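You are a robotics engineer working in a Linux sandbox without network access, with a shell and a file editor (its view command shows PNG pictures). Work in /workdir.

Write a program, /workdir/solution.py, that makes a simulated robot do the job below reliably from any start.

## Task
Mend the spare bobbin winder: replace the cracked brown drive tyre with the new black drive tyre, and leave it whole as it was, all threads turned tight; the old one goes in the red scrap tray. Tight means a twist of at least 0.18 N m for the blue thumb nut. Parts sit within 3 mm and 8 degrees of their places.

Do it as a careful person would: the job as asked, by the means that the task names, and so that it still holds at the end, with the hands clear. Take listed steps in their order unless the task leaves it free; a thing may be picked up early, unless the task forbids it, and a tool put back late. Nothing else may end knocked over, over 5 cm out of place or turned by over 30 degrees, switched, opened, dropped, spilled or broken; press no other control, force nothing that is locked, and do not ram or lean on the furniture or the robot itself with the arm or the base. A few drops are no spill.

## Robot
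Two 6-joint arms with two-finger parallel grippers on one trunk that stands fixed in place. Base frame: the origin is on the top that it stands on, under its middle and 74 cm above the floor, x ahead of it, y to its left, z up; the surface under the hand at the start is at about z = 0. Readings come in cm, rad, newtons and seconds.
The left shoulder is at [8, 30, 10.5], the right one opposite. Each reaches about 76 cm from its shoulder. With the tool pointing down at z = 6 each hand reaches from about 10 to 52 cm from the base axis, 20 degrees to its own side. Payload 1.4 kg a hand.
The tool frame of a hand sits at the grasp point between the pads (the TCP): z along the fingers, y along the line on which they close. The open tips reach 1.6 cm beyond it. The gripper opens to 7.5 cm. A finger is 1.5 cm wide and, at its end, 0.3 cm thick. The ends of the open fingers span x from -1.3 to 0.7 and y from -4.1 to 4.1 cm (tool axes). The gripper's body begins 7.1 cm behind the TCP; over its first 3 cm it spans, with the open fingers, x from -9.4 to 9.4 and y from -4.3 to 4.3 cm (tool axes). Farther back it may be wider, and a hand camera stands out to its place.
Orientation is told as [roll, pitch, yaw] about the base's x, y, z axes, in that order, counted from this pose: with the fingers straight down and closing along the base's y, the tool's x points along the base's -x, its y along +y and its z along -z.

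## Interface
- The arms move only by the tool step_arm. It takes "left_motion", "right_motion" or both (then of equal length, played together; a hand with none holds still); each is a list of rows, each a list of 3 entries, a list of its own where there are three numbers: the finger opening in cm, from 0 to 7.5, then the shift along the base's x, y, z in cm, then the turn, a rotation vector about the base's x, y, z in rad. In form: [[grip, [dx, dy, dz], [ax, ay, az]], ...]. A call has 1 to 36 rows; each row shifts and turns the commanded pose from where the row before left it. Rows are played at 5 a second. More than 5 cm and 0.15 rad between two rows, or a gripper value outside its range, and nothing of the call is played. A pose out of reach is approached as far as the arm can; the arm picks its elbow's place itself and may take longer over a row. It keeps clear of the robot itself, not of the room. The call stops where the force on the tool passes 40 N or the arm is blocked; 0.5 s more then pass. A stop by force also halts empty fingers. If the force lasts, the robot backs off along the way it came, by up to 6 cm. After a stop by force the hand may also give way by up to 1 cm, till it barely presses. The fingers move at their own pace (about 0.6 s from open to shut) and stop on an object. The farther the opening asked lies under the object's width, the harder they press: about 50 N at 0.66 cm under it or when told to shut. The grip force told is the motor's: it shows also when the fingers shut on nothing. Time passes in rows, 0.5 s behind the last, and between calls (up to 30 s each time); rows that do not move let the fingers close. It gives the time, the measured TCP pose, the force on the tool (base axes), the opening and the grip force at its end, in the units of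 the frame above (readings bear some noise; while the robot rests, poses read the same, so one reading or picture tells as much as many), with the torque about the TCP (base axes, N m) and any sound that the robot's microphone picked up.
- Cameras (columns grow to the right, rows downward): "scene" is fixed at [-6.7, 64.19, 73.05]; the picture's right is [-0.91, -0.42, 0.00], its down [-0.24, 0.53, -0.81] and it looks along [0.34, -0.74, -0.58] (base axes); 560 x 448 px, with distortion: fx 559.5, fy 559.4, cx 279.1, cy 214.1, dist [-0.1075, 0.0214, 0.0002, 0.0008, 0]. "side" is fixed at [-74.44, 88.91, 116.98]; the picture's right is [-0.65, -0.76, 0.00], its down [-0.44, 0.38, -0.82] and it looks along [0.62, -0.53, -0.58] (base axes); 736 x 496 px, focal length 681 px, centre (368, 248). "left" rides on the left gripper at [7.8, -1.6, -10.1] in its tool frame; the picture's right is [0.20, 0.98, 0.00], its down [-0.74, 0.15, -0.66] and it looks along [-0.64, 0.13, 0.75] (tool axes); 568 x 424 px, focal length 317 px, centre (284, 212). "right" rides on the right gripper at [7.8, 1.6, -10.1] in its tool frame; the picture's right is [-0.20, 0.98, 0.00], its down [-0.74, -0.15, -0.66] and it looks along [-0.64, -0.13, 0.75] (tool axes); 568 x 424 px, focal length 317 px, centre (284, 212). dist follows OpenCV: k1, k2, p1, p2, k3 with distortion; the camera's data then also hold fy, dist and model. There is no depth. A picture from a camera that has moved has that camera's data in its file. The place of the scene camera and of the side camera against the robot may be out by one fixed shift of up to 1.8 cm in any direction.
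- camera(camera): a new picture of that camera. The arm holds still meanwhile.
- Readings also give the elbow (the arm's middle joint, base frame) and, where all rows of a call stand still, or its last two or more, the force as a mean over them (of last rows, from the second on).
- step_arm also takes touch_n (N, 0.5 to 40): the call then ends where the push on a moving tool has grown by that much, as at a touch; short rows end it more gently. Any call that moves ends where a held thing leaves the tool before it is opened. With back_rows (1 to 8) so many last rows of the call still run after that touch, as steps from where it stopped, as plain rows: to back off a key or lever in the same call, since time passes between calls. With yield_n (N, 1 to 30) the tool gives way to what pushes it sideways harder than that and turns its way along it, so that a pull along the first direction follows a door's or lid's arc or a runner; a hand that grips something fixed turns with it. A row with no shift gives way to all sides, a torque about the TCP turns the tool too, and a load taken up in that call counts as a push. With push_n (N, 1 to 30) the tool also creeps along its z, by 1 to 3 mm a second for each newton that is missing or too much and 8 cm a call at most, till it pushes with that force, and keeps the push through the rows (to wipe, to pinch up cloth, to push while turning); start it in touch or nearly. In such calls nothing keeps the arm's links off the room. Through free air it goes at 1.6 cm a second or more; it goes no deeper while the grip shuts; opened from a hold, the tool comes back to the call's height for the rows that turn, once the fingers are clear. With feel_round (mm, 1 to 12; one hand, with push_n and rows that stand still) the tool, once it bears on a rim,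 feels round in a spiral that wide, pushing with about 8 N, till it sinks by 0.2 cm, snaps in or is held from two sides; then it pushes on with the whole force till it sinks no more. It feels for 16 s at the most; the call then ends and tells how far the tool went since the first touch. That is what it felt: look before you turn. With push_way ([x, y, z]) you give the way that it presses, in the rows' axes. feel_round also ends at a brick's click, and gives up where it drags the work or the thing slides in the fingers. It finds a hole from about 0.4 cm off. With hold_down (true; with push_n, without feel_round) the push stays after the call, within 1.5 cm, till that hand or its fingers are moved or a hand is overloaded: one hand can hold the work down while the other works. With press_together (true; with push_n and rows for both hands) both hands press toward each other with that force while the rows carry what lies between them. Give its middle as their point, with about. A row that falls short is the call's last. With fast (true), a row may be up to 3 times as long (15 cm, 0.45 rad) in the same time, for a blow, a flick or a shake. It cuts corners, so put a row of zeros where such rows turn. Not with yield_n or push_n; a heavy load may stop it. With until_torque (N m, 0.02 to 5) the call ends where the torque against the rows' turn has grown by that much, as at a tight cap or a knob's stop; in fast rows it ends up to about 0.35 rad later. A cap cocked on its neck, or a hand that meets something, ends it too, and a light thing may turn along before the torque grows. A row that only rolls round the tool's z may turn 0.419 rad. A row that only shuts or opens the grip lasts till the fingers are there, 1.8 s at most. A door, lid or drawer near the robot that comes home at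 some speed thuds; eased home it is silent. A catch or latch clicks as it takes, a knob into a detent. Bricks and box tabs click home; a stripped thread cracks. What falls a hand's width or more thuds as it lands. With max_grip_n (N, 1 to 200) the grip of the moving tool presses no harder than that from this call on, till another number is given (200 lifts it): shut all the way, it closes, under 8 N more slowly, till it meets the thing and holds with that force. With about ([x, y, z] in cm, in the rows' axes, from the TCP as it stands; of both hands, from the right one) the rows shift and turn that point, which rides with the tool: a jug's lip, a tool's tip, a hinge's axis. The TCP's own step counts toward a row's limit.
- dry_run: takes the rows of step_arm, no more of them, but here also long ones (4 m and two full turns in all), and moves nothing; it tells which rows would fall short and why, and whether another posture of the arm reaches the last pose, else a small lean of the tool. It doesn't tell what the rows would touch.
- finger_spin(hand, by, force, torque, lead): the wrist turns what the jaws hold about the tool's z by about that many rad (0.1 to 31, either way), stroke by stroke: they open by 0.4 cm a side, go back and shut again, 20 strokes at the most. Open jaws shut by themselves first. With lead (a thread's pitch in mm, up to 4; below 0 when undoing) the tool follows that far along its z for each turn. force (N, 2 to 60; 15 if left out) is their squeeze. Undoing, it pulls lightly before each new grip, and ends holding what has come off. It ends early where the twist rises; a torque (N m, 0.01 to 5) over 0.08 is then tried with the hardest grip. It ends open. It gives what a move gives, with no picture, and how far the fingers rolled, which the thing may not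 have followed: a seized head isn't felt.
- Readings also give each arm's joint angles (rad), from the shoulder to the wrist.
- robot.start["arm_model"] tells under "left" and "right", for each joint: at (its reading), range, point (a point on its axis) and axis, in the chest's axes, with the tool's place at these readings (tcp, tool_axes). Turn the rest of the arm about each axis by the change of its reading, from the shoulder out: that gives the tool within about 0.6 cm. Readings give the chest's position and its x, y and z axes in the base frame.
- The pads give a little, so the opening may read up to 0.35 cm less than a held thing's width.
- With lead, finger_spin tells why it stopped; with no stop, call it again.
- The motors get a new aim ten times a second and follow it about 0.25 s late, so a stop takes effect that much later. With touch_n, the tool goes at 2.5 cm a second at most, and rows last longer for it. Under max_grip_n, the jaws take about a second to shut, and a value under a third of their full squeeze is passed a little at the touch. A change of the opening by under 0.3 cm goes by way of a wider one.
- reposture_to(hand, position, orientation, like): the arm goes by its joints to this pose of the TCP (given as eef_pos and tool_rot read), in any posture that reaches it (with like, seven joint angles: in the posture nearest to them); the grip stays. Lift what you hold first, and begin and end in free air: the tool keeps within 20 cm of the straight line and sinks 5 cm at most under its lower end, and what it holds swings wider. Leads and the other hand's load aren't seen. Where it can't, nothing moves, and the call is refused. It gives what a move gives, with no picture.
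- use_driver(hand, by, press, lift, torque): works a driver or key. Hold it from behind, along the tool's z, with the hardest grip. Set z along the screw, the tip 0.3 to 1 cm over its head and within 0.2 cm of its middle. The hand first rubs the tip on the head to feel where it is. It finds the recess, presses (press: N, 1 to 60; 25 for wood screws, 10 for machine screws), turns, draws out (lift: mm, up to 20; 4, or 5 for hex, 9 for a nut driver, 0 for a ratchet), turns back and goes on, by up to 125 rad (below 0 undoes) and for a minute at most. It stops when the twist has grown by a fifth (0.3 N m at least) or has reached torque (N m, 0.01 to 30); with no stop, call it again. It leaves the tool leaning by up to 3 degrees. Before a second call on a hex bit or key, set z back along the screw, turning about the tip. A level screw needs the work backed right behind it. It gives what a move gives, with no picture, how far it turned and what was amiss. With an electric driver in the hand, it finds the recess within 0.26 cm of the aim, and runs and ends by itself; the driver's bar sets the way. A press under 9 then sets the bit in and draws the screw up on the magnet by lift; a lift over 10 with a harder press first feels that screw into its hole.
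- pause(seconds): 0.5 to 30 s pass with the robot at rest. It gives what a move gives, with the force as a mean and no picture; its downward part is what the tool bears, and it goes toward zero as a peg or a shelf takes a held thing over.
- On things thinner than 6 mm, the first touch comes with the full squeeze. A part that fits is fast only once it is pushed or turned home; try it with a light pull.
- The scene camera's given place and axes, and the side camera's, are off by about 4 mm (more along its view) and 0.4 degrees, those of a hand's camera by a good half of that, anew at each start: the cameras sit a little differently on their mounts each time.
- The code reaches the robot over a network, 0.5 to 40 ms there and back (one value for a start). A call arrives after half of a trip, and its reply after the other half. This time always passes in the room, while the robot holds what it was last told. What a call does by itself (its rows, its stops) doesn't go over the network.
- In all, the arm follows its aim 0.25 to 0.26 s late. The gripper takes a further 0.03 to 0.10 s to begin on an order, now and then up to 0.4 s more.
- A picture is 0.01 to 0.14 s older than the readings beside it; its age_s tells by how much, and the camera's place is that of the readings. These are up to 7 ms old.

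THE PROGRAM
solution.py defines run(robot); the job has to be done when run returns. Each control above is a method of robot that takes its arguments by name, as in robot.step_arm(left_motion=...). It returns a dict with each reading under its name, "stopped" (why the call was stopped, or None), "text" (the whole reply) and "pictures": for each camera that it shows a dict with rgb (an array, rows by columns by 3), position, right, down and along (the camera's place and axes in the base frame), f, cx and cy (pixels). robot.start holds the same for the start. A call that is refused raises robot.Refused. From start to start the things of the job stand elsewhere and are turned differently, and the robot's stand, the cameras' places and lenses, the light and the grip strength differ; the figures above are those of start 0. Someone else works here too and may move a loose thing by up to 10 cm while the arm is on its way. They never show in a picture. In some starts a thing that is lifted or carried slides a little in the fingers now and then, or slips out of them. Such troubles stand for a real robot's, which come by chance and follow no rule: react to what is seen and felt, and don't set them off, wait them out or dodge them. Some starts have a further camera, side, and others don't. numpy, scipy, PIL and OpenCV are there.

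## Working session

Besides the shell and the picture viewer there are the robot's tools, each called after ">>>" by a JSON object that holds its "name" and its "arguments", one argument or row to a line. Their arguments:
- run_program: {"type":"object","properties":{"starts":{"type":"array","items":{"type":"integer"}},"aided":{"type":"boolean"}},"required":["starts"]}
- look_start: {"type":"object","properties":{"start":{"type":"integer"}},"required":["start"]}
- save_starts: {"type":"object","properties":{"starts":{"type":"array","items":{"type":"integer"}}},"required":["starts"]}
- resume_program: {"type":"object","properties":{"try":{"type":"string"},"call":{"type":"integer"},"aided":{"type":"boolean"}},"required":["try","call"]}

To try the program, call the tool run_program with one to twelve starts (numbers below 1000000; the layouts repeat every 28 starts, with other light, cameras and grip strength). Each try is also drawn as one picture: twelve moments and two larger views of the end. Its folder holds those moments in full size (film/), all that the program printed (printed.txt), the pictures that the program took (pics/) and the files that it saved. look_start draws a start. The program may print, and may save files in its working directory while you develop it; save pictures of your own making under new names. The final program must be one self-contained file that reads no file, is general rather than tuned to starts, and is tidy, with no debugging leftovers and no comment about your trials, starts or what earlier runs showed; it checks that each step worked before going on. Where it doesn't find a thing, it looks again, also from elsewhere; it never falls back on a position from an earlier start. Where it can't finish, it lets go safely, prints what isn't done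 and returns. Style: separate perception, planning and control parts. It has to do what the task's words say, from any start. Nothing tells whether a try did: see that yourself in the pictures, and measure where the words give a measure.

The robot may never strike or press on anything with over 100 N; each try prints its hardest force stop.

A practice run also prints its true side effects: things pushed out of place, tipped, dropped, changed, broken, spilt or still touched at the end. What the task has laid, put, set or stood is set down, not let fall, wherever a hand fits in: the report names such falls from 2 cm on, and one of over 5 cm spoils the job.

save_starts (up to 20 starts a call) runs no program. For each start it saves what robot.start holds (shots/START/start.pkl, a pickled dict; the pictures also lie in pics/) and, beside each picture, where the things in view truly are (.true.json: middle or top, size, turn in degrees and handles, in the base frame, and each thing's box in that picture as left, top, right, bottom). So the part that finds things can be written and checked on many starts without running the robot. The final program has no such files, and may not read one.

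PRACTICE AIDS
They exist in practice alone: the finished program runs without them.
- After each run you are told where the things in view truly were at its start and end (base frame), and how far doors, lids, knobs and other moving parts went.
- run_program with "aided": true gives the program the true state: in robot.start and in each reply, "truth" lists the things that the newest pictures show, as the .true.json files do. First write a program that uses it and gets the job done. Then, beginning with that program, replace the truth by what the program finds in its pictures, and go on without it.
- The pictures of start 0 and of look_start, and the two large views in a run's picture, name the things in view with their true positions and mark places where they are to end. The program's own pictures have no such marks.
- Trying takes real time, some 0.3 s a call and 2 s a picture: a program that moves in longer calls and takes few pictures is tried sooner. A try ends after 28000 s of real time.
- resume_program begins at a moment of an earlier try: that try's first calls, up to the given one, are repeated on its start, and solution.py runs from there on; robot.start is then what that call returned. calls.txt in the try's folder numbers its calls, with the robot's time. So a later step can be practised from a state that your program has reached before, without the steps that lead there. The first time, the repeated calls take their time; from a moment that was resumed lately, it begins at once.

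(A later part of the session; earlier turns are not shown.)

```bash
cd /workdir && cat src/e_plan.py src/f_hand.py
```

```text
# ======================================================================================================
# Planning
# ======================================================================================================

# The grip frame sits between the fingertips, z up along a held part's axis, x away from the camera.
# The tool leans against it so that the wrist stands over the part, which spares the wrist's range.
GRIP_SLANT = 0.22
GRIP = Pose((-0.04, 0.0, 1.72), turn((0, GRIP_SLANT, 0)) @ TOOL_DOWN)
WIDE_OPEN = 7.5
JOINT_MARGIN = 0.07


class Arm:
    """An arm's kinematics, and what is known of how its true pose departs from the one it reads."""

    MOVING = [0, 1, 3, 4, 5, 6]

    def __init__(self, model, chest):
        self.points = np.array(model["point"])[self.MOVING] + chest
        self.axes = unit(np.array(model["axis"])[self.MOVING])
        self.rest = np.array(model["at"])[self.MOVING]
        self.ranges = np.array(model["range"])[self.MOVING]
        self.rest_tool = Pose(np.add(model["tcp"], chest), np.transpose(model["tool_axes"]))
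        self.base = self.points[0]
        wrist = self.points[5] + self.axes[5] * np.dot(self.points[4] - self.points[5], self.axes[5])
        self.wrist = self.rest_tool.local(wrist)
        self.links = np.linalg.norm(np.diff(np.vstack([self.points[1:4], wrist]), axis=0), axis=1)
        self.rest_bends = self.bends(self.rest_tool)
        self.shift, self.lean = np.zeros(3), np.zeros(3)

    def bearing(self, point):
        return float(np.arctan2(point[1] - self.base[1], point[0] - self.base[0]))

    def lean_at(self, point):
        return turn(turn(self.bearing(point) * UP) @ self.lean)

    def true_tool(self, read):
        return Pose(read.p + self.shift, self.lean_at(read.p) @ read.R)

    def read_tool(self, grip):
        tool = grip @ GRIP.inverse()
        return Pose(tool.p - self.shift, self.lean_at(tool.p - self.shift).T @ tool.R)

    def correct(self, read, truth):
        """Take it from now on that the tool, when it reads as given, is at the true pose."""
        self.shift = truth.p - read.p
        self.lean = turn(-self.bearing(read.p) * UP) @ turn_vector(truth.R @ read.R.T)

    def bends(self, tool):
        """The joints' angles, up to their zeros and senses, that give a tool pose; None if out of reach."""
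        upper, fore, neck = self.links
        wrist = tool.at(self.wrist)
        bearing = self.bearing(wrist)
        axes = turn(-bearing * UP) @ tool.R
        dip = np.arctan2(axes[0, 2], axes[2, 2]) % (2 * np.pi)
        out = level_distance(wrist, self.base) - level_distance(self.points[1], self.base) - neck * np.sin(dip)
        up = wrist[2] - self.points[1, 2] - neck * np.cos(dip)
        fold = (out ** 2 + up ** 2 - upper ** 2 - fore ** 2) / (2 * upper * fore)
        if abs(fold) > 0.97:
            return None
        elbow = np.arccos(fold)
        shoulder = np.arctan2(out, up) - np.arctan2(fore * np.sin(elbow), upper + fore * fold)
        back = np.array([np.cos(dip), 0, -np.sin(dip)])
        roll = np.arctan2(back @ axes[:, 1], back @ axes[:, 0])
        return np.array([bearing * self.axes[0, 2], shoulder, elbow, dip - shoulder - elbow, -np.arcsin(axes[1, 2]), -roll])

    def margin(self, grip):
        """How far the joints stay from their ends at a pose of the grip; below 0 where it can't be reached."""
        bends = self.bends(self.read_tool(grip))
        if bends is None:
            return -1.0
        joints = self.rest + bends - self.rest_bends
        return float(np.min([joints - self.ranges[:, 0], self.ranges[:, 1] - joints])) - JOINT_MARGIN

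    def eased(self, grip, pivot=None):
        """The pose, leaned toward the shoulder about the pivot as far as it takes to reach it."""
        pivot = grip.p if pivot is None else pivot
        sideways = turn(self.bearing(grip.p) * UP)[:, 1]
        for angle in np.arange(0, 0.8, 0.04):
            lean = turn(-angle * sideways)
            leaned = Pose(pivot + lean @ (grip.p - pivot), lean @ grip.R)
            if self.margin(leaned) > -JOINT_MARGIN / 2:
                return leaned
        return grip

    def jacobian(self, joints):
        """Shift and turn of the tool for a small turn of each joint."""
        frame, points, axes = Pose(), [], []
        for point, axis, angle in zip(self.points, self.axes, joints - self.rest):
            points.append(frame.at(point))
            axes.append(frame.R @ axis)
            frame = frame @ Pose(point, turn(axis * angle)) @ Pose(-point)
        return np.c_[np.cross(axes, frame.at(self.rest_tool.p) - np.array(points)), axes].T


def hand_hull(opening, held=None):
    """Points on the outside of the fingers, the gripper, the camera and a held part, in the grip frame."""
    points = [(x, y, -8.5) for x in (6.3, 9.4) for y in (-3, 0, 3)]
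    for z, back, thick in ((1.6, -0.8, 0.3), (0.2, -1.8, 0.5), (-1.2, -3.1, 0.8), (-3.0, -4.7, 1.6), (-5.1, -6.6, 2.5)):
        points += [(x, side * (opening / 2 + y), z) for x in np.linspace(back, 0.6, 4) for y in (0, thick) for side in (-1, 1)]
    points += [(x, y * max(opening / 2 + 2.5, 4.3), -6.6) for x in np.linspace(-9.4, 0.6, 6) for y in np.linspace(-1, 1, 7)]
    points = GRIP.local(points)
    if held is not None:
        angle = np.arange(12) * np.pi / 6
        rim = held.part.shape.radius * np.c_[np.cos(angle), np.sin(angle), 0 * angle]
        points = np.vstack([points, held.pose.at(rim)])
    return points


@dataclass
class Obstacle:
    """An upright prism over a rectangle that is grown by a radius."""
    pose: Pose
    half: tuple
    radius: float
    top: float

    def distance(self, points):
        local = (points[..., :2] - self.pose.p[:2]) @ self.pose.R[:2, :2]
        return np.linalg.norm(np.maximum(np.abs(local) - self.half, 0), axis=-1) - self.radius


TRUNK = [Obstacle(Pose(), (0, 0), 5.4, 4.5), Obstacle(Pose(), (0, 0), 4.3, 11.5)]
MAST = Obstacle(Pose((-6, 0, 0)), (4.5, 0), 2.0, 60.0)
SHOULDERS = [Obstacle(Pose((6, y, 0)), (0, 0), 6.5, 18.0) for y in (-30, 30)]
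ROBOT_ITSELF = [*TRUNK, MAST, *SHOULDERS]


class Bench:
    """Where things were last seen."""

    def __init__(self):
        self.winder = self.tray = None
        self.stack = {part: part.seat for part in (OLD_TYRE, PLATE, COLLAR, NUT)}  # heights on the spindle
        self.loose = {}   # poses of the parts that lie about
        self.missed = {}  # points at which parts went missing
        self.bare_mat = np.zeros(CELLS.shape[:2], bool)

    def on_spindle(self, height):
        return self.winder @ raised(height)

    @property
    def body(self):
        top = self.winder.p[2] + BODY_HEIGHT + 0.4
        return Obstacle(self.winder @ Pose(BODY_SHAPE.middle), BODY_SHAPE.half[:2], 0.0, top)

    @property
    def covers(self):
        """The winder, as something that may hide a loose part."""
        model = winder_model(self.stack) + [(Block(BODY_SHAPE.middle, 2 * BODY_SHAPE.half, 0.3), Pose())]
        return [(shape, self.winder @ pose) for shape, pose in model]

    def obstacles(self, but=None):
        found = [Obstacle(Pose(pose.p), (0, 0), part.shape.radius, pose.at(2 * part.middle)[2] + part.dip(pose.axis))
                 for part, pose in self.loose.items() if part is not but]
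        if self.tray is not None:
            x, y = np.divide(TRAY_SIZE, 2) - 0.15
            found += [Obstacle(self.tray @ Pose(middle), half, 0.15, MAT_TOP + TRAY_HEIGHT)
                      for side in (-1, 1) for middle, half in (((side * x, 0, 0), (0, y)), ((0, side * y, 0), (x, 0)))]
        if self.winder is not None:
            foot = self.winder.p[2]
            found += [self.body, Obstacle(self.winder @ BOBBIN_PLACE, (0, 0), 1.1, foot + 5.4),
                      Obstacle(self.winder, (0, 0), HUB_SHAPE.radius, foot + HUB_HEIGHT),
                      Obstacle(self.winder, (0, 0), 0.8, foot + SPINDLE_HEIGHT)]
            found += [Obstacle(self.winder, (0, 0), part.shape.radius, foot + height + part.shape.height + 0.15)
                      for part, height in self.stack.items()]
        return found


def room(points, obstacles):
    """The least clearance between points and obstacles."""
    return min(float(np.maximum(thing.distance(points), points[:, 2] - thing.top).min()) for thing in obstacles)


def lift_needed(points, obstacles, beside=2.2, above=1.2):
    """How far the points must rise to pass over the obstacles."""
    return max([0.0] + [float(np.max((thing.top + above - points[:, 2]) * (thing.distance(points) < beside)))
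                        for thing in obstacles])


def plan_route(arm, start, goal, hull, obstacles, keep_low):
    """Waypoints that rise from the start, pass over what is in the way, and come down on the goal."""
    twists = [wrap(pose.yaw - arm.bearing(pose.p)) for pose in (start, goal)]
    count = 2 + int(max(level_distance(start.p, goal.p) / 1.5, abs(twists[1] - twists[0]) / 0.12))
    poses = []
    for share in np.linspace(0, 1, count):
        point = start.p + share * (goal.p - start.p)
        yaw = arm.bearing(point) + twists[0] + share * (twists[1] - twists[0])
        poses.append(upright(point, yaw, unit(start.axis + share * (goal.axis - start.axis))))
    heights = np.array([pose.p[2] + lift_needed(pose.at(hull), obstacles + TRUNK) for pose in poses])
    if keep_low:
        heights = np.minimum(np.maximum.accumulate(heights), np.maximum.accumulate(heights[::-1])[::-1])
    else:
        heights[:] = heights.max()
    return [arm.eased(Pose(np.r_[pose.p[:2], height], pose.R)) for pose, height in zip(poses, heights)] + [goal]


def plan_swivel(start, goal, angle):
    """Waypoints from one pose to another close by that turn about the upright the long way, by about the angle."""
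    angle += wrap(goal.yaw - start.yaw - angle)
    return [upright(start.p + share * (goal.p - start.p), start.yaw + share * angle,
                    unit(start.axis + share * (goal.axis - start.axis)))
            for share in np.linspace(0, 1, int(abs(angle) / 0.125) + 2)[1:]]


def plan_grasps(arm, place, hull, obstacles, pitches):
    """The ways to set the grip at a place that are in reach and clear, as (score, pose), the best first.

    pitches: angles about the line on which the fingers close; the first is the one wished for.
    """
    grasps, bearing = [], arm.bearing(place.p)
    bulk, outward = np.linalg.norm(hull, axis=1) > 7, 1.5 * unit(place.p - arm.base)
    for pitch in pitches:
        for twist in np.linspace(-1.8, 1.8, 25):
            grip = upright(place.p, bearing + twist, place.axis) @ pitched(pitch)
            if arm.margin(grip) < 0:
                continue
            margin = min(arm.margin(grip.shifted(shift)) for shift in (-outward, outward, outward + 5 * UP))
            points = grip.at(hull)
            clearance = min(room(points, obstacles), room(points, ROBOT_ITSELF) - 1.0, points[bulk, 2].min() - MAT_TOP - 1.0)
            if margin > 0 and clearance > 0.15:
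                awkward = 0.3 * abs(twist) + 8 * abs(grip.R[2, 1]) + 10 * abs(pitch - pitches[0])
                grasps.append((min(clearance, 2.5) + 6 * min(margin, 0.2) - awkward, grip))
    return sorted(grasps, key=lambda grasp: -grasp[0])


def plan_picking(bench, arm, part):
    """The grasps of a loose part; the hand pitches against the part only where it can't get at it squarely."""
    pose = bench.loose[part]
    place = pose @ raised(part.tip_height)
    if angle_between(place.axis, UP) < 0.12:
        place = Pose(place.p)
    obstacles = [thing for thing in bench.obstacles(but=part) if thing.top > pose.p[2] + 0.9]
    return plan_grasps(arm, place, hand_hull(part.width + part.gap), obstacles, (0, 0.2, -0.2, 0.4, -0.4, 0.6, 0.8))


def plan_laying(arm, part, spot, obstacles, pitch=0.0):
    """The grasps with which a part, held at a pitch, is laid on a spot; where the reach is short it may lean a little."""
    pitches = [*np.linspace(pitch, 0, int(abs(pitch) / 0.1) + 1), -0.2]
    return plan_grasps(arm, Pose(spot + part.tip_height * UP), hand_hull(part.width + part.gap), obstacles, pitches)


def plan_strokes(arm, foot, pitch=0.0):
    """The widest range of the grip's yaw in which the arm reaches the whole length of the spindle."""
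    bearing = arm.bearing(foot)
    best, run = (bearing, bearing), []
    for yaw in bearing + np.arange(-1.7, 1.71, 0.1):
        if all(arm.margin(upright(foot + height * UP, yaw) @ pitched(pitch)) > 0 for height in (4.0, SPINDLE_HEIGHT + 1.2)):
            run.append(yaw)
            if run[-1] - run[0] > best[1] - best[0]:
                best = run[0], run[-1]
        else:
            run = []
    return best


def plan_parking(bench, arms, part, obstacles):
    """A bare spot of the mat near the winder at which all the arms can grip the part; None if there is none."""
    bare = cv2.morphologyEx(bench.bare_mat.astype(np.uint8), cv2.MORPH_CLOSE, np.ones((3, 3), np.uint8))
    free = CELL * cv2.distanceTransform(bare, cv2.DIST_L2, 5)
    for thing in obstacles:
        free = np.minimum(free, thing.distance(CELLS))
    spots, free = CELLS[::4, ::4].reshape(-1, 2), free[::4, ::4].ravel() - part.shape.radius
    merit = np.minimum(free, 3.5) - 0.1 * np.linalg.norm(spots - bench.winder.p[:2], axis=1)
    for arm in arms:
        merit -= 0.25 * np.maximum(np.linalg.norm(spots - arm.base[:2], axis=1) - 40, 0)
    choices = []
    for index in [index for index in np.argsort(-merit) if free[index] > 0.8][:150]:
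        grasps = [plan_laying(arm, part, np.r_[spots[index], MAT_TOP], obstacles) for arm in arms]
        if all(grasps):
            choices.append((merit[index] + min(each[0][0] for each in grasps), index))
        if len(choices) == 20:
            break
    return np.r_[spots[max(choices)[1]], MAT_TOP] if choices else None


def plan_view(arm, point, height, hull, obstacles):
    """A pose of the grip, about so high over a point, from which the camera sees it clear of the fingers."""
    best, bearing = None, arm.bearing(point)
    for twist in np.linspace(-1.6, 1.6, 9):
        ahead = turn((bearing + twist) * UP)[:, 0]
        grip = arm.eased(upright(point + height * UP - (0.6 * height - 3.8) * ahead, bearing + twist), point)
        grip = grip.shifted(lift_needed(grip.at(hull), obstacles) * UP)
        grip = arm.eased(grip)
        score = (min(room(grip.at(hull), ROBOT_ITSELF), 4.0) - 0.5 * abs(twist) - 4 * angle_between(grip.axis, UP)
                 - 0.3 * abs(grip.p[2] - point[2] - height) - 20 * (arm.margin(grip) < -JOINT_MARGIN / 2))
        if best is None or score > best[0]:
            best = score, grip
    return best[1]


# ======================================================================================================
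# Control: one hand
# ======================================================================================================

class Setback(Exception):
    """A step didn't work and may be tried again."""


class Missing(Setback):
    """A part is no longer at the point where it was."""

    def __init__(self, part, point, how):
        super().__init__(f"the {part.name} {how}")
        self.part, self.point = part, point


@dataclass
class Held:
    part: Part
    pose: Pose    # in the grip frame
    width: float  # between the fingers

    @property
    def pitch(self):
        """By how much the grip has to pitch to hold the part level."""
        return -float(np.arctan2(self.pose.axis[0], self.pose.axis[2]))


class Hand:
    """Moves one grip frame, allowing for the soft joints, and takes that hand's pictures.

    A joint moves only once its command leads it by more than its friction; a lead beyond that presses.
    """

    ROW_SHIFT, ROW_TURN, MOST_ROWS = 2.0, 0.13, 36

    def __init__(self, robot, side):
        self.robot, self.side, self.reply = robot, side, robot.start
        self.arm = Arm(robot.start["arm_model"][side], np.array(robot.start["chest position"]))
        self.opening, self.held = WIDE_OPEN, None
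        self.home = self.pose
        camera = self.read_tool.inverse() @ View(robot.start["pictures"][side]).camera
        self.mount = Pose((7.81, np.copysign(1.62, camera.p[1]), -10.03), camera.R)
        self.friction, self.lead = np.zeros(6), np.zeros(6)

    # ---- readings ----

    def reading(self, name):
        return np.array(self.reply[f"{self.side}_{name}"], float)

    @property
    def read_tool(self):
        axes = Rotation.from_euler("xyz", self.reading("tool_rot")).as_matrix() @ TOOL_DOWN
        return Pose(self.reading("eef_pos"), axes)

    @property
    def pose(self):
        return self.arm.true_tool(self.read_tool) @ GRIP

    @property
    def joints(self):
        return self.reading("joint angles")[Arm.MOVING]

    @property
    def width(self):
        return float(self.reading("gripper_width"))

    @property
    def twist(self):
        """The torque against a clockwise turn about the upright, with the wrist's own friction in it."""
        return float(self.reading("wrist_torque")[2])

    @property
    def hull(self):
        return hand_hull(max(self.width, self.opening), self.held)

    @property
    def covers(self):
        return [(self.held.part.shape, self.pose @ self.held.pose)] if self.held else []

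    def holding_at(self, point, axes):
        """The pose of the grip, with these axes, that puts the held part at a point."""
        return Pose(point - axes @ self.held.pose.p, axes)

    def holding_level(self, point, yaw):
        """The pose of the grip, turned to about this yaw, that puts the held part level at a point."""
        return self.holding_at(point, turn(yaw * UP) @ swing(self.held.pose.axis, UP))

    def picture(self):
        return self.robot.camera(camera=self.side)["pictures"][self.side]

    def look(self):
        """Take a picture; a held part's seat in the fingers is measured anew from it."""
        view = View(self.picture(), self.arm.true_tool(self.read_tool), self.width, self.mount)
        if self.held:
            fit = track_held(view, self.held)
            if fit.quality > PART_QUALITY:
                self.held.pose = fit.pose
        return view

    # ---- moving ----

    def play(self, steps, **options):
        """Play steps of the tool's command; tells whether they all ran."""
        totals = np.cumsum([np.zeros(6)] + list(steps), axis=0)
        steps = np.diff(np.c_[totals[:, :3].round(2), totals[:, 3:].round(3)], axis=0)
        for first in range(0, len(steps), self.MOST_ROWS):
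            batch = steps[first:first + self.MOST_ROWS]
            aim = self.read_tool.moved(self.arm.jacobian(self.joints) @ self.lead)
            for step in batch:
                aim = aim.moved(step)
            rows = [[float(self.opening), step[:3].tolist(), step[3:].tolist()] for step in batch]
            try:
                self.reply = self.robot.step_arm(**{f"{self.side}_motion": rows}, **options)
            except self.robot.Refused as refusal:
                raise Setback(f"a move of the {self.side} arm was refused ({refusal})") from refusal
            self.lead = np.linalg.pinv(self.arm.jacobian(self.joints)) @ self.read_tool.step_to(aim)
            cut_short = self.reply["stopped"] is not None or "out of reach" in self.reply["text"]
            if cut_short:
                self.lead = np.zeros(6)
            if self.held and self.width < self.held.width - 0.6:
                part, self.held = self.held.part, None
                self.set_opening(part.width + part.gap)
                raise Missing(part, self.pose.p, "slipped out of the fingers")
            if cut_short:
                return False
        return True

    def split(self, step, shift=4.5, angle=0.145):
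        count = int(max(length(step[:3]) / shift, length(step[3:]) / angle)) + 1
        return [step / count] * count

    def steps_through(self, poses, pace=ROW_TURN):
        """Steps of the command that take the grip through the poses, led ahead by what friction swallows."""
        tool, joints, steps = self.read_tool, self.joints, []
        aim, trail = tool.moved(self.arm.jacobian(joints) @ self.lead), np.clip(self.lead, -self.friction, self.friction)
        for pose in poses:
            for step in self.split(tool.step_to(self.arm.read_tool(pose)), self.ROW_SHIFT, pace):
                tool, jacobian = tool.moved(step), self.arm.jacobian(joints)
                change = np.linalg.pinv(jacobian, 1e-3) @ step
                joints = joints + change
                trail += (0.85 * np.sign(change) * self.friction - trail) * np.minimum(np.abs(change) / 0.002, 1.0)
                target = tool.moved(jacobian @ trail)
                steps += self.split(aim.step_to(target))
                aim = target
        return steps

    def follow(self, poses):
        """Go through free air by way of the poses; one that is just out of reach is passed by."""
        poses = [self.arm.eased(pose) for pose in poses]
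        for _ in range(3):
            if self.play(self.steps_through(poses)):
                self.lead = np.clip(self.lead, -self.friction, self.friction)
                return
            stopped = self.reply["stopped"]
            gaps = [length(self.pose.step_to(pose) * (1, 1, 1, 10, 10, 10)) for pose in poses]
            poses = poses[np.argmin(gaps) + 2:] or poses[-1:]
            if stopped:
                break
        if gaps[-1] > 1.5:
            raise Setback(f"the {self.side} arm stopped on its way ({stopped or 'out of reach'})")

    def reaches(self, poses):
        """Ask the robot, without moving, whether the arm can go by way of the poses."""
        stride = 1 + len(poses) // self.MOST_ROWS
        tools = [self.read_tool] + [self.arm.read_tool(pose) for pose in poses[::-stride][::-1]]
        steps = [before.step_to(after) for before, after in zip(tools, tools[1:])]
        rows = [[float(self.opening), step[:3].tolist(), step[3:].tolist()] for step in steps]
        return "fall short" not in self.robot.dry_run(**{f"{self.side}_motion": rows})["text"]

    def nudge(self, shift):
        self.play(self.steps_through([self.pose.shifted(shift)]))

    def push(self, shift):
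        """Shift the command alone, whether or not the hand follows."""
        self.play(self.split(np.r_[shift, 0, 0, 0], self.ROW_SHIFT))

    def feel_along(self, way, most, stride=0.35):
        """Go a way in short steps, by so much at most, until something holds the hand back; tells whether it does."""
        start, lag, forces = self.pose.p, 0.0, []
        while (self.pose.p - start) @ way < most:
            before = self.pose.p
            (self.push if forces else self.nudge)(stride * way)
            lag = max(0.7 * lag + stride - (self.pose.p - before) @ way, 0.0)
            forces.append(-self.reading("contact_force") @ way)
            if len(forces) > 1 and (lag > 1.25 * stride or lag > 0.7 * stride and forces[-1] > np.median(forces[:-1]) + 3.0):
                return True
        return False

    def relax(self):
        """Bring the command back to where the hand is, so that it presses on nothing."""
        self.play(self.split(-self.arm.jacobian(self.joints) @ self.lead))

    def screw(self, angle, pace=ROW_TURN, press=0.0, **options):
        """Turn the held nut about its upright axis, following its thread; tells whether it turned all the way."""
        start, centre, poses = self.pose, self.pose.at(self.held.pose.p), []
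        for part in np.linspace(0, angle, int(abs(angle) / (0.97 * pace)) + 2)[1:]:
            spin, rise = turn(part * UP), THREAD_PITCH * part / (2 * np.pi) - press
            poses.append(Pose(centre + spin @ (start.p - centre) + rise * UP, spin @ start.R))
        return self.play(self.steps_through(poses, pace), **options)

    # ---- gripping ----

    def set_opening(self, opening, **options):
        self.opening = float(np.clip(opening, 0, WIDE_OPEN))
        self.play([np.zeros(6)], **options)

    def close_on(self, part, pose, squeeze):
        """Shut the fingers on a part that was seen at the pose."""
        self.set_opening(0, max_grip_n=squeeze)
        if not -0.5 < self.width - part.width < 0.2:
            self.set_opening(max(self.width, part.width) + 2)
            raise Setback(f"the fingers didn't close on the {part.name}")
        inside = self.pose.inverse() @ pose
        self.held = Held(part, Pose(inside.p * (1, 0, 1), inside.R), self.width)

    def let_go(self, gap):
        self.relax()
        self.held = None
        self.set_opening(self.width + gap)

    def calibrate(self):
        """Measure the joints' friction, and how the camera sits against the fingers."""
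        change = 0.05 * np.array([1, -1, 1, -0.8, 0.8, 1])
        leads = []
        for sense in (1, -1, 1, -1):
            self.play([self.arm.jacobian(self.joints + sense * change / 2) @ (sense * change / 4)] * 4)
            leads.append(self.lead)
        self.friction = np.clip(np.abs(np.diff(leads, axis=0)).mean(0) / 2, 0.002, 0.025)
        self.lead = -np.sign(change) * self.friction
        scenes = []
        for opening in (2.0, 4.5, WIDE_OPEN):
            self.set_opening(opening)
            scenes.append((View(self.picture(), Pose(), mount=self.mount), [(Fingers(self.width), Pose())], ()))
        fit = fit_outline(scenes, Pose(), spread_of(0.2, 0.2, 0.003, 0.003), reach=8)
        if fit.quality > 0.5:
            self.mount = fit.pose.inverse() @ self.mount
```

```bash
cd /workdir && cat src/g_job.py
```

```text
# ======================================================================================================
# Control: getting about and looking
# ======================================================================================================

class Scout:
    """Takes the hands about the bench, and keeps the record of the bench up to date by looking."""

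    SEARCH_POINTS = [np.array((x, y, MAT_TOP)) for y in (0, -16, 14, -32) for x in (34, 18)]

    def __init__(self, robot):
        self.robot, self.bench = robot, Bench()
        self.hands = [Hand(robot, side) for side in ("right", "left")]
        self.camera_shifts = {name: np.zeros(3) for name in ("scene", "side") if name in robot.start["pictures"]}
        self.worker, self.helper = self.hands

    @property
    def holder(self):
        return next((hand for hand in self.hands if hand.held), None)

    def other(self, hand):
        return self.helper if hand is self.worker else self.worker

    def route(self, hand, goal):
        """Take the other hand out of the way, and give this one's waypoints to a goal."""
        self.withdraw(self.other(hand))
        return plan_route(hand.arm, hand.pose, goal, hand.hull, self.bench.obstacles(), bool(hand.held))

    def travel(self, hand, goal):
        hand.follow(self.route(hand, goal))

    def withdraw(self, hand):
        if length(hand.pose.p - hand.home.p) > 4:
            hand.follow(plan_route(hand.arm, hand.pose, hand.home, hand.hull, self.bench.obstacles(), False))

    def look_at(self, point, height, hand=None):
        hand = hand or self.holder or min(self.hands, key=lambda each: level_distance(each.arm.base, point))
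        if not hand.held:
            hand.opening = WIDE_OPEN
        self.travel(hand, plan_view(hand.arm, point, height, hand.hull, self.bench.obstacles()))
        return hand.look()

    def fixed_view(self, name):
        view = View(self.robot.camera(camera=name)["pictures"][name])
        view.camera = view.camera.shifted(self.camera_shifts[name])
        return view

    def search_views(self, near=None):
        """Views for a search: of the place where the thing was, then from the fixed cameras, then of the whole bench."""
        points = self.SEARCH_POINTS
        if near is not None:
            yield self.look_at(np.r_[near[:2], MAT_TOP], 13.0)
            points = sorted(points, key=lambda point: level_distance(point, near))
        for hand in self.hands:
            if not hand.held:
                self.withdraw(hand)
        yield from map(self.fixed_view, self.camera_shifts)
        for point in points:
            yield self.look_at(point, 14.0)

    def note_bare_mat(self, view):
        self.bench.bare_mat |= from_above(view, "green", MAT_TOP)[1]

    # ---- the winder ----

    def take_bearings(self, hand, view, seen):
        """The winder stands upright on the mat: correct the arm's readings by how its camera saw it."""
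        tool = Pose(view.tool.p, swing(seen.axis, UP) @ view.tool.R)
        winder = tool @ view.tool.inverse() @ seen
        if hand is self.worker or level_distance(winder.p, self.bench.winder.p) > 3.5:
            self.bench.winder = Pose(np.r_[winder.p[:2], MAT_TOP], winder.R)
        tool = tool.shifted(self.bench.winder.p - winder.p)
        hand.arm.correct(hand.read_tool, tool)
        return view.taken_from(tool)

    def spindle_feet(self, view, near, within):
        """Places at which the spindle may stand, going by one view."""
        nuts = spot_part(view, NUT, MAT_TOP + NUT.seat, cells_near(near, within)) if NUT in self.bench.stack else []
        mat = mat_region(self.bench.bare_mat | from_above(view, "green", MAT_TOP)[1], 1.0)
        return ([nut - NUT.seat * UP for score, nut in nuts if score > 0.75]
                or spot_winder(view, mat & cells_near(near, within + 8)))

    def sight_winder(self, hand, foot):
        """Look for the winder from close by, with its spindle standing about at foot; tells whether it is there."""
        view, fits = self.look_at(foot + 6 * UP, 7.0, hand), []
        for guess in self.spindle_feet(view, foot, 6.0) + [foot]:
            fits.append(acquire_winder(view, self.bench.stack, guess, hand.covers))
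        best = max(fits, key=lambda fit: fit.quality)
        if best.quality > WINDER_QUALITY:
            self.note_bare_mat(self.take_bearings(hand, view, best.pose))
        return best.quality > WINDER_QUALITY

    def choose_worker(self, foot):
        """The hand that can turn farther round the spindle works on it."""
        worker, helper = (np.ptp(plan_strokes(hand.arm, foot)) for hand in (self.worker, self.helper))
        if helper > worker + 0.15:
            self.worker, self.helper = self.helper, self.worker

    def find_winder(self):
        if self.bench.winder is None:
            feet = (foot for view in self.search_views() for foot in self.spindle_feet(view, CELLS.mean((0, 1)), 24.0))
        else:
            last = self.bench.winder.p
            feet = chain([last], (foot for view in self.search_views(last) for foot in self.spindle_feet(view, last, 15.0)))
        for foot in feet:
            self.choose_worker(foot)
            if self.sight_winder(self.holder or self.worker, foot):
                return self.choose_worker(self.bench.winder.p)
        raise Setback("the winder can't be found")

    def watch_winder(self, hand):
        """Take a picture at the winder, and take the hand's bearings from it."""
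        view = hand.look()
        model, spread = winder_model(self.bench.stack), spread_of(0.3, 0.2, 0.01, 0.03)
        fit = track(view, model, self.bench.winder, spread, 0.72, hand.covers)
        if fit.quality < 0.5:
            raise Setback("the winder isn't where it was")
        return self.take_bearings(hand, view, fit.pose)

    def brief(self, hand):
        """Let a hand that hasn't seen the winder yet take its bearings from it."""
        if not hand.arm.lean.any():
            self.sight_winder(hand, self.bench.winder.p)

    def survey(self):
        """Find the winder, and line the fixed cameras up on it."""
        views = {name: self.fixed_view(name) for name in self.camera_shifts}
        self.find_winder()
        for name, view in views.items():
            for _, nut in spot_part(view, NUT, MAT_TOP + NUT.seat, cells_near(self.bench.winder.p, 4.0))[:1]:
                shift = self.bench.on_spindle(NUT.seat).p - nut
                self.camera_shifts[name] += shift
                view.camera = view.camera.shifted(shift)
                self.note_bare_mat(view)

    # ---- the other things ----

    def find_tray(self):
        for view in self.search_views(self.bench.tray and self.bench.tray.p):
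            tray = spot_tray(view)
            if tray is not None:
                self.bench.tray = tray
                return
        raise Setback("the red scrap tray can't be found")

    def likely_places(self, view, part):
        """Where a loose part may lie, going by one view: on the winder's body, on the mat or beside it."""
        region = mat_region(self.bench.bare_mat, 6.0)
        for thing in ROBOT_ITSELF:
            region &= thing.distance(CELLS) > 1
        spots = spot_part(view, part, MAT_TOP + BODY_HEIGHT, self.bench.body.distance(CELLS) < 0)
        spots += spot_part(view, part, MAT_TOP, region)
        return [point for score, point in sorted(spots, key=lambda spot: -spot[0]) if score > 0.5]

    def find_part(self, part):
        """Search the bench for a loose part; each likely place is looked at from close by."""
        tried = []
        for view in self.search_views(self.bench.missed.get(part)):
            for point in self.likely_places(view, part):
                if all(length(point - other) > 2.5 for other in tried):
                    tried.append(point)
                    pose = acquire_part(self.look_at(point, 9.0), part, point, 5.0)
                    if pose is not None:
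                        self.bench.loose[part] = pose
                        return
        raise Setback(f"the {part.name} can't be found")


# ======================================================================================================
# Control: handling the parts
# ======================================================================================================

SQUEEZE = 30.0
HOVER = 4.5


def steer(hand, aim, tolerance, tries=4):
    """Look and correct until the grip is at the pose that aim gives from a fresh picture."""
    for _ in range(tries):
        goal = aim()
        step = hand.pose.step_to(goal)
        if length(step[:2]) < tolerance and abs(step[2]) < max(tolerance, 0.13) and length(step[3:5]) < 0.04:
            return
        hand.follow([goal])


class Carrier:
    """Picks loose parts up from the bench and sets them down."""

    def __init__(self, scout):
        self.scout, self.bench = scout, scout.bench
        self.failed_grasps = []

    def feasible(self, hand, grasps):
        """The best of the grasps that the arm can really go to, those like one that failed last; None if there is none."""
        def failures(grasp):
            return sum(length(grasp[1].step_to(other) * (1, 1, 1, 4, 4, 4)) < 2.0 for other in self.failed_grasps)

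        for _, grip in sorted(grasps, key=failures)[:25]:
            if hand.reaches(self.scout.route(hand, grip @ raised(HOVER)) + [grip @ raised(-1.0)]):
                return grip
        return None

    def grasp_for(self, hand, part):
        return self.feasible(hand, plan_picking(self.bench, hand.arm, part))

    def hover_over(self, hand, part):
        """Bring the open hand over a loose part, following it if it has been moved; gives the grasp."""
        hand.opening = WIDE_OPEN
        for _ in range(5):
            grip, expected = self.grasp_for(hand, part), self.bench.loose[part]
            if grip is None:
                raise Setback(f"the {hand.side} hand can't get at the {part.name}")
            self.scout.travel(hand, grip @ raised(HOVER))
            seen = acquire_part(hand.look(), part, expected.p, 12.0)
            if seen is None:
                raise Missing(part, expected.p, "isn't where it was")
            self.bench.loose[part] = seen
            if length(seen.p - expected.p) < 1.5 and angle_between(seen.axis, expected.axis) < 0.1:
                break
        return grip

    def pick_up(self, hand, part):
        bench, grip = self.bench, self.hover_over(hand, part)

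        def over_part(height):
            return Pose(bench.loose[part].p + height * grip.axis, grip.R)

        def aim(height):
            fit = track(hand.look(), [(part.shape, Pose())], bench.loose[part], spread_of(0.3, 0.15, 0.02), 0.6)
            if fit.quality < PART_QUALITY:
                raise Missing(part, bench.loose[part].p, "isn't where it was")
            bench.loose[part] = fit.pose
            return over_part(height)

        hand.opening = min(part.width + part.gap, WIDE_OPEN)
        hand.follow([over_part(part.shape.height + 0.6)])
        steer(hand, lambda: aim(part.shape.height + 0.5), 0.25)
        self.failed_grasps.append(grip)
        hand.follow([over_part(part.tip_height + 0.4)])
        hand.feel_along(-grip.axis, over_part(part.tip_height - 0.2).local(hand.pose.p)[2])
        hand.relax()
        miss = hand.pose.local(aim(part.tip_height).p)
        if abs(miss[0]) > 0.3 + 0.06 * part.width or not -0.4 < miss[2] < 0.85:
            raise Setback(f"the fingers didn't get round the {part.name}")
        hand.close_on(part, bench.loose[part], SQUEEZE)
        del bench.loose[part]
        hand.follow([hand.pose.shifted(2.0 * UP)])
        hand.look()
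        self.failed_grasps.clear()

    def carry_over(self, hand, spot):
        """Carry the held part to where it can be lowered on to a spot, and look down; None if it can't get there."""
        grip = self.feasible(hand, plan_laying(hand.arm, hand.held.part, spot, self.bench.obstacles(), hand.held.pitch))
        if grip is None:
            return None
        self.scout.travel(hand, hand.holding_at(spot + 3.5 * UP, grip.R))
        return hand.look()

    def set_down(self, hand, spot):
        """Lower the held part from over a spot until it rests there, and let go."""
        part = hand.held.part
        hand.follow([hand.holding_at(spot + 1.0 * UP, hand.pose.R)])
        if not hand.feel_along(-UP, 3.2):
            raise Setback(f"nothing bears the {part.name} where it was to be set down")
        rest = Pose(hand.pose.at(hand.held.pose.p))
        hand.let_go(1.2)
        self.bench.loose[part] = rest
        hand.follow([hand.pose.shifted(HOVER * UP)])

    def parking_spot(self, part, hands):
        """Where to lay a part; the small ones leave room for passing a tyre from hand to hand, if they can."""
        obstacles, arms = self.bench.obstacles(), [hand.arm for hand in hands]
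        if part.shape is not TYRE_SHAPE:
            passing = plan_parking(self.bench, [hand.arm for hand in self.scout.hands], OLD_TYRE, obstacles)
            if passing is not None:
                kept = Obstacle(Pose(passing), (0, 0), TYRE_SHAPE.radius + 0.5, MAT_TOP + TYRE_SHAPE.height)
                spot = plan_parking(self.bench, arms, part, obstacles + [kept])
                if spot is not None:
                    return spot
        return plan_parking(self.bench, arms, part, obstacles)

    def park(self, hand, hands):
        """Lay the held part on a bare spot of the mat that all of these hands reach."""
        part = hand.held.part
        for _ in range(6):
            spot = self.parking_spot(part, hands)
            if spot is None:
                break
            view = self.carry_over(hand, spot)
            if view is None:
                self.bench.bare_mat &= ~cells_near(spot, 1.0)
                continue
            seen, green = from_above(view, "green", MAT_TOP, hand.covers)
            under = seen & cells_near(spot, part.shape.radius + 0.8)
            if np.sum(under & ~green) <= 0.1 * np.sum(under):
                return self.set_down(hand, spot)
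            self.bench.bare_mat &= green | ~(seen & cells_near(spot, 8.0))
        raise Setback(f"there is no room on the mat for the {part.name}")

    def lay_in_tray(self, hand):
        """Lay the held tyre in the middle of the tray."""
        for _ in range(4):
            expected = self.bench.tray
            view = self.carry_over(hand, expected.at(TRAY_FLOOR * UP))
            if view is None:
                raise Setback(f"the {hand.side} hand doesn't reach the tray")
            tray = spot_tray(view, hand.covers)
            if tray is None:
                self.scout.find_tray()
                continue
            self.bench.tray = tray
            if level_distance(tray.p, expected.p) < 1.5:
                return self.set_down(hand, tray.at(TRAY_FLOOR * UP))
        raise Setback("the tray isn't where it was")


class Fitter:
    """Takes parts off the spindle and threads them on."""

    def __init__(self, scout):
        self.scout, self.bench = scout, scout.bench

    @property
    def hand(self):
        return self.scout.worker

    def yaw_range(self):
        return plan_strokes(self.hand.arm, self.bench.winder.p, self.hand.held.pitch if self.hand.held else 0.0)

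    def spindle_yaw(self):
        return float(np.clip(self.hand.arm.bearing(self.bench.winder.p), *self.yaw_range()))

    def on_axis(self, height, yaw):
        return upright(self.bench.on_spindle(height).p, yaw)

    def holding_on_axis(self, height, yaw, offset=0.0):
        """The grip that holds the part level on the spindle's axis; the offset counts away from the camera."""
        return self.hand.holding_level(self.on_axis(height, yaw).at((offset, 0, 0)), yaw)

    def held_height(self):
        return self.bench.winder.local(self.hand.pose.at(self.hand.held.pose.p))[2]

    def holds_on_spindle(self):
        hand = self.hand
        return hand.held and level_distance(hand.pose.p, self.bench.winder.p) < 2.0 and self.held_height() < SPINDLE_HEIGHT - 0.1

    def hover(self, yaw):
        self.hand.opening = WIDE_OPEN
        self.scout.travel(self.hand, self.on_axis(SPINDLE_HEIGHT + 2.8, yaw))

    def reach_round(self, part, yaw):
        """Bring the open fingers round the top part of the stack."""
        hand, height = self.hand, self.bench.stack[part]

        def aim(height):
            self.scout.watch_winder(hand)
            return self.on_axis(height, yaw)

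        self.hover(yaw)
        hand.opening = min(part.width + part.gap, WIDE_OPEN)
        hand.follow([aim(SPINDLE_HEIGHT + 2.2), self.on_axis(height + part.shape.height + 0.3, yaw)])
        steer(hand, lambda: aim(height + part.tip_height), 0.15)

    def take_hold(self, part):
        self.hand.close_on(part, self.bench.on_spindle(self.bench.stack[part]), SQUEEZE)
        del self.bench.stack[part]

    def leave_on_spindle(self):
        part, height = self.hand.held.part, self.held_height()
        self.hand.let_go(part.gap + 0.4)
        self.bench.stack[part] = height

    def draw_off(self):
        """Lift the held part along the spindle until it is clear of it."""
        if self.hand.feel_along(UP, SPINDLE_HEIGHT + 0.4 - self.held_height(), 0.6):
            raise Setback(f"the {self.hand.held.part.name} sticks on the spindle")
        self.hand.look()

    def take_off(self, part):
        self.reach_round(part, self.spindle_yaw())
        self.take_hold(part)
        self.draw_off()

    def measure(self, part):
        """Note from a fresh picture how high a part sits on the spindle."""
        view = self.scout.watch_winder(self.hand)
        self.bench.stack.pop(part, None)
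        height, quality = height_on_spindle(view, part, self.bench.winder, part.seat - 0.2, part.seat + 1.2)
        if quality < PART_QUALITY:
            raise Missing(part, self.bench.winder.p, "isn't on the spindle")
        self.bench.stack[part] = height
        return height

    def centre_over(self, height, yaw, tolerance, offset=0.0):
        """Steer the held part on to the spindle's axis at a height."""
        def aim():
            self.scout.watch_winder(self.hand)
            return self.holding_on_axis(height, yaw, offset)

        steer(self.hand, aim, tolerance, 5)

    def bring_over_spindle(self, yaw):
        self.scout.travel(self.hand, self.holding_on_axis(SPINDLE_HEIGHT + 1.5, yaw))
        self.centre_over(SPINDLE_HEIGHT + 1.2, yaw, 0.6)

    def put_on(self, part):
        """Thread the held part on the spindle and down to its seat."""
        hand, yaw = self.hand, self.spindle_yaw()
        self.bring_over_spindle(yaw)
        mouth, tolerance = (HUB_HEIGHT, 0.12) if part is NEW_TYRE else (SPINDLE_HEIGHT, 0.08)
        hand.follow([self.holding_on_axis(height, yaw) for height in (SPINDLE_HEIGHT + 0.6, mouth + 0.3)])
        for offset in (0, 0, -0.07, 0.07, -0.14, 0.14, 0):
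            self.centre_over(mouth + 0.25, yaw, tolerance, offset)
            hand.feel_along(-UP, mouth - part.seat + 1.0)
            self.scout.watch_winder(hand)
            if self.held_height() < part.seat + 0.4:
                break
            hand.nudge(0.3 * UP)
        else:
            raise Setback(f"the {part.name} doesn't go on the spindle")
        self.leave_on_spindle()
        hand.follow([self.on_axis(SPINDLE_HEIGHT + 2.0, yaw)])
        if self.measure(part) > part.seat + 0.15:
            raise Setback(f"the {part.name} isn't down on its seat")
        self.bench.stack[part] = part.seat


class NutDriver(Fitter):
    """Turns the thumb nut off and on, stroke by stroke."""

    SEATING_TORQUE, TIGHT_TORQUE = 0.15, 0.25  # N m; the second is 0.18 with a margin for the rough reading
    MOST_TURN = 60.0

    def strokes(self):
        return range(int(self.MOST_TURN / max(np.ptp(self.yaw_range()), 1.0)))

    def is_loose(self):
        """Try the held nut with a light pull."""
        self.hand.relax()
        before = self.hand.pose.p[2]
        self.hand.nudge(0.7 * UP)
        return self.hand.pose.p[2] - before > 0.33

    def regrip(self, end):
        """Let go of the nut, swing the open fingers back round it to an end of their range, and take hold again."""
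        hand = self.hand
        self.leave_on_spindle()
        bearing, yaw = hand.arm.bearing(self.bench.winder.p), self.yaw_range()[end]
        goal = self.on_axis(self.bench.stack[NUT] + NUT.tip_height, yaw)
        hand.follow(plan_swivel(hand.pose, goal, wrap(yaw - bearing) - wrap(hand.pose.yaw - bearing)))
        steer(hand, lambda: self.on_axis(self.measure(NUT) + NUT.tip_height, yaw), 0.28)
        self.take_hold(NUT)

    def unscrew(self):
        first, last = self.yaw_range()
        self.reach_round(NUT, first)
        self.take_hold(NUT)
        for _ in self.strokes():
            nearly_off = self.held_height() > SPINDLE_HEIGHT - 0.32
            self.hand.screw(last - first)
            if nearly_off and self.is_loose():
                return self.draw_off()
            self.regrip(0)
        raise Setback("the thumb nut doesn't come off")

    def start(self):
        """Set the held nut on the spindle, and turn it until its thread has taken."""
        hand, (first, last) = self.hand, self.yaw_range()
        self.bring_over_spindle(last)
        hand.follow([self.holding_on_axis(SPINDLE_HEIGHT + 0.35, last)])
        for offset in (0, 0, -0.07, 0.07, -0.14, 0.14, 0):
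            self.centre_over(SPINDLE_HEIGHT + 0.3, last, 0.1, offset)
            hand.feel_along(-UP, 1.2)
            self.scout.watch_winder(hand)
            hand.screw(first - last, press=0.5, until_torque=self.SEATING_TORQUE)
            if not self.is_loose():
                return self.regrip(1)
            hand.follow(plan_swivel(hand.pose, self.holding_on_axis(SPINDLE_HEIGHT + 0.6, last), (last - first) / 2))
        raise Setback("the thumb nut doesn't take on its thread")

    def run_down(self):
        """Turn the held nut down until it bears on the collar; gives the twist that is read while it runs free."""
        idle, stalls = [0.04], 0
        for _ in self.strokes():
            free = self.hand.screw(-np.ptp(self.yaw_range()), press=0.2, until_torque=self.SEATING_TORQUE)
            twist = self.hand.twist
            self.regrip(1)
            if free and twist < np.median(idle) + self.SEATING_TORQUE:
                idle.append(twist)
                stalls = 0
            elif self.held_height() < NUT.seat + 0.15:
                return max(float(np.median(idle)), 0.02)
            else:
                stalls += 1
            if stalls == 4:
                self.leave_on_spindle()
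                self.unscrew()
                break
        raise Setback("the thumb nut doesn't run down on its thread")

    def tighten(self):
        """Run the nut down, then turn it a little at a time, pressing the winder to the mat, until it is tight."""
        hand = self.hand
        if not hand.held:
            self.reach_round(NUT, self.yaw_range()[1])
            self.take_hold(NUT)
        idle = self.run_down()
        heading = self.bench.winder.yaw
        for _ in range(3):
            twists = [0.0]
            for _ in range(int(np.ptp(self.yaw_range()) / 0.25)):
                hand.screw(-0.25, 0.05, press=0.7)
                twists.append(hand.twist - idle)
                if np.mean(twists[-2:]) > self.TIGHT_TORQUE:
                    return self.leave_on_spindle()
                self.scout.watch_winder(hand)
                if abs(wrap(self.bench.winder.yaw - heading)) > 0.12:
                    raise Setback("the winder turns along with the thumb nut")
            self.regrip(1)
        raise Setback("the thumb nut doesn't come tight")


# ======================================================================================================
# Control: the job
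# ======================================================================================================

class Job:
    """The steps of the repair, each of which can be begun again after a setback."""

    TRIES = 6

    def __init__(self, robot):
        self.scout = Scout(robot)
        self.bench = self.scout.bench
        self.carrier, self.fitter, self.driver = Carrier(self.scout), Fitter(self.scout), NutDriver(self.scout)

    # ---- getting hold of a part ----

    def fetch(self, part, wanted):
        """Get a part into a hand, wherever it is: into the wanted one if that can get at it."""
        scout, bench = self.scout, self.bench
        if scout.holder:
            return
        if part is NUT and part in bench.stack:
            self.driver.unscrew()
        elif part in bench.stack:
            self.fitter.take_off(part)
        else:
            if part not in bench.loose:
                scout.find_part(part)
            hand = wanted if self.carrier.grasp_for(wanted, part) else scout.other(wanted)
            scout.brief(hand)
            self.carrier.pick_up(hand, part)

    def get_hold(self, part, wanted):
        """Get a part squarely into the wanted hand, by way of a spot on the mat if need be."""
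        for _ in range(3):
            self.fetch(part, wanted)
            holder = self.scout.holder
            if holder is wanted and abs(holder.held.pitch) < 0.25:
                return
            self.carrier.park(holder, {holder, wanted})
        raise Setback(f"the {wanted.side} hand gets no proper hold of the {part.name}")

    # ---- the steps ----

    def look_round(self, part):
        for hand in self.scout.hands:
            if not hand.friction.any():
                hand.calibrate()
        self.scout.survey()
        self.scout.find_tray()
        self.scout.find_part(part)

    def lay_aside(self, part):
        self.fetch(part, self.scout.worker)
        self.carrier.park(self.scout.holder, {self.scout.holder, self.scout.worker})

    def scrap(self, part):
        scout, bench = self.scout, self.bench
        grasps = plan_laying(scout.worker.arm, part, bench.tray.at(TRAY_FLOOR * UP), bench.obstacles(but=part))
        hand = scout.worker if self.carrier.feasible(scout.worker, grasps) else scout.helper
        self.get_hold(part, hand)
        self.carrier.lay_in_tray(hand)
        view = hand.look()
        pose = acquire_part(view, part, bench.loose[part].p, 6.0)
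        if pose is None or not lies_in_tray(view, pose):
            raise Setback(f"the {part.name} doesn't lie in the tray")

    def fit(self, part):
        if self.bench.stack.get(part, np.inf) > part.seat + 0.15:
            self.get_hold(part, self.scout.worker)
            self.fitter.put_on(part)

    def do_up(self, part):
        if part not in self.bench.stack:
            self.get_hold(part, self.scout.worker)
            self.driver.start()
        self.driver.tighten()
        self.driver.hover(self.driver.spindle_yaw())
        if abs(self.driver.measure(part) - part.seat) > 0.2:
            raise Setback(f"the {part.name} isn't down on its seat")

    # ---- setbacks ----

    def recover(self, part):
        """Find out again where the winder stands, and whether a part that isn't accounted for sits on it."""
        scout, bench = self.scout, self.bench
        if self.fitter.holds_on_spindle():
            self.fitter.leave_on_spindle()
        scout.find_winder()
        if not scout.holder and part not in bench.loose:
            self.fitter.hover(self.fitter.spindle_yaw())
            try:
                self.fitter.measure(part)
            except Missing:
                bench.missed.setdefault(part, bench.winder.p)

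    def attempt(self, name, step, part):
        for number in range(self.TRIES):
            try:
                if number and self.bench.winder is not None:
                    self.recover(part)
                step(part)
                return True
            except Setback as setback:
                print(f"{name}: {setback}")
                if isinstance(setback, Missing):
                    self.bench.loose.pop(setback.part, None)
                    self.bench.missed[setback.part] = setback.point
        return False

    def stand_clear(self):
        """Let go safely of what is still held, and take the hands away."""
        for number in range(self.TRIES):
            try:
                holder = self.scout.holder
                if self.fitter.holds_on_spindle():
                    self.fitter.leave_on_spindle()
                elif holder and number == 0:
                    self.carrier.park(holder, {holder})
                elif holder and holder.feel_along(-UP, 20.0):
                    holder.let_go(1.2)
                for hand in self.scout.hands:
                    self.scout.withdraw(hand)
                return
            except Setback as setback:
                print(f"stand clear: {setback}")

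    def run(self):
        steps = [("look round the bench", self.look_round, NEW_TYRE)]
        steps += [(f"take off the {part.name}", self.lay_aside, part) for part in (NUT, COLLAR, PLATE)]
        steps += [("lay the old tyre in the scrap tray", self.scrap, OLD_TYRE)]
        steps += [(f"fit the {part.name}", self.fit, part) for part in (NEW_TYRE, PLATE, COLLAR)]
        steps += [("do up the thumb nut", self.do_up, NUT)]
        while steps and self.attempt(*steps[0]):
            del steps[0]
        self.stand_clear()
        print("Not done: " + "; ".join(name for name, _, _ in steps) if steps else "The winder is mended.")


def run(robot):
    Job(robot).run()
```

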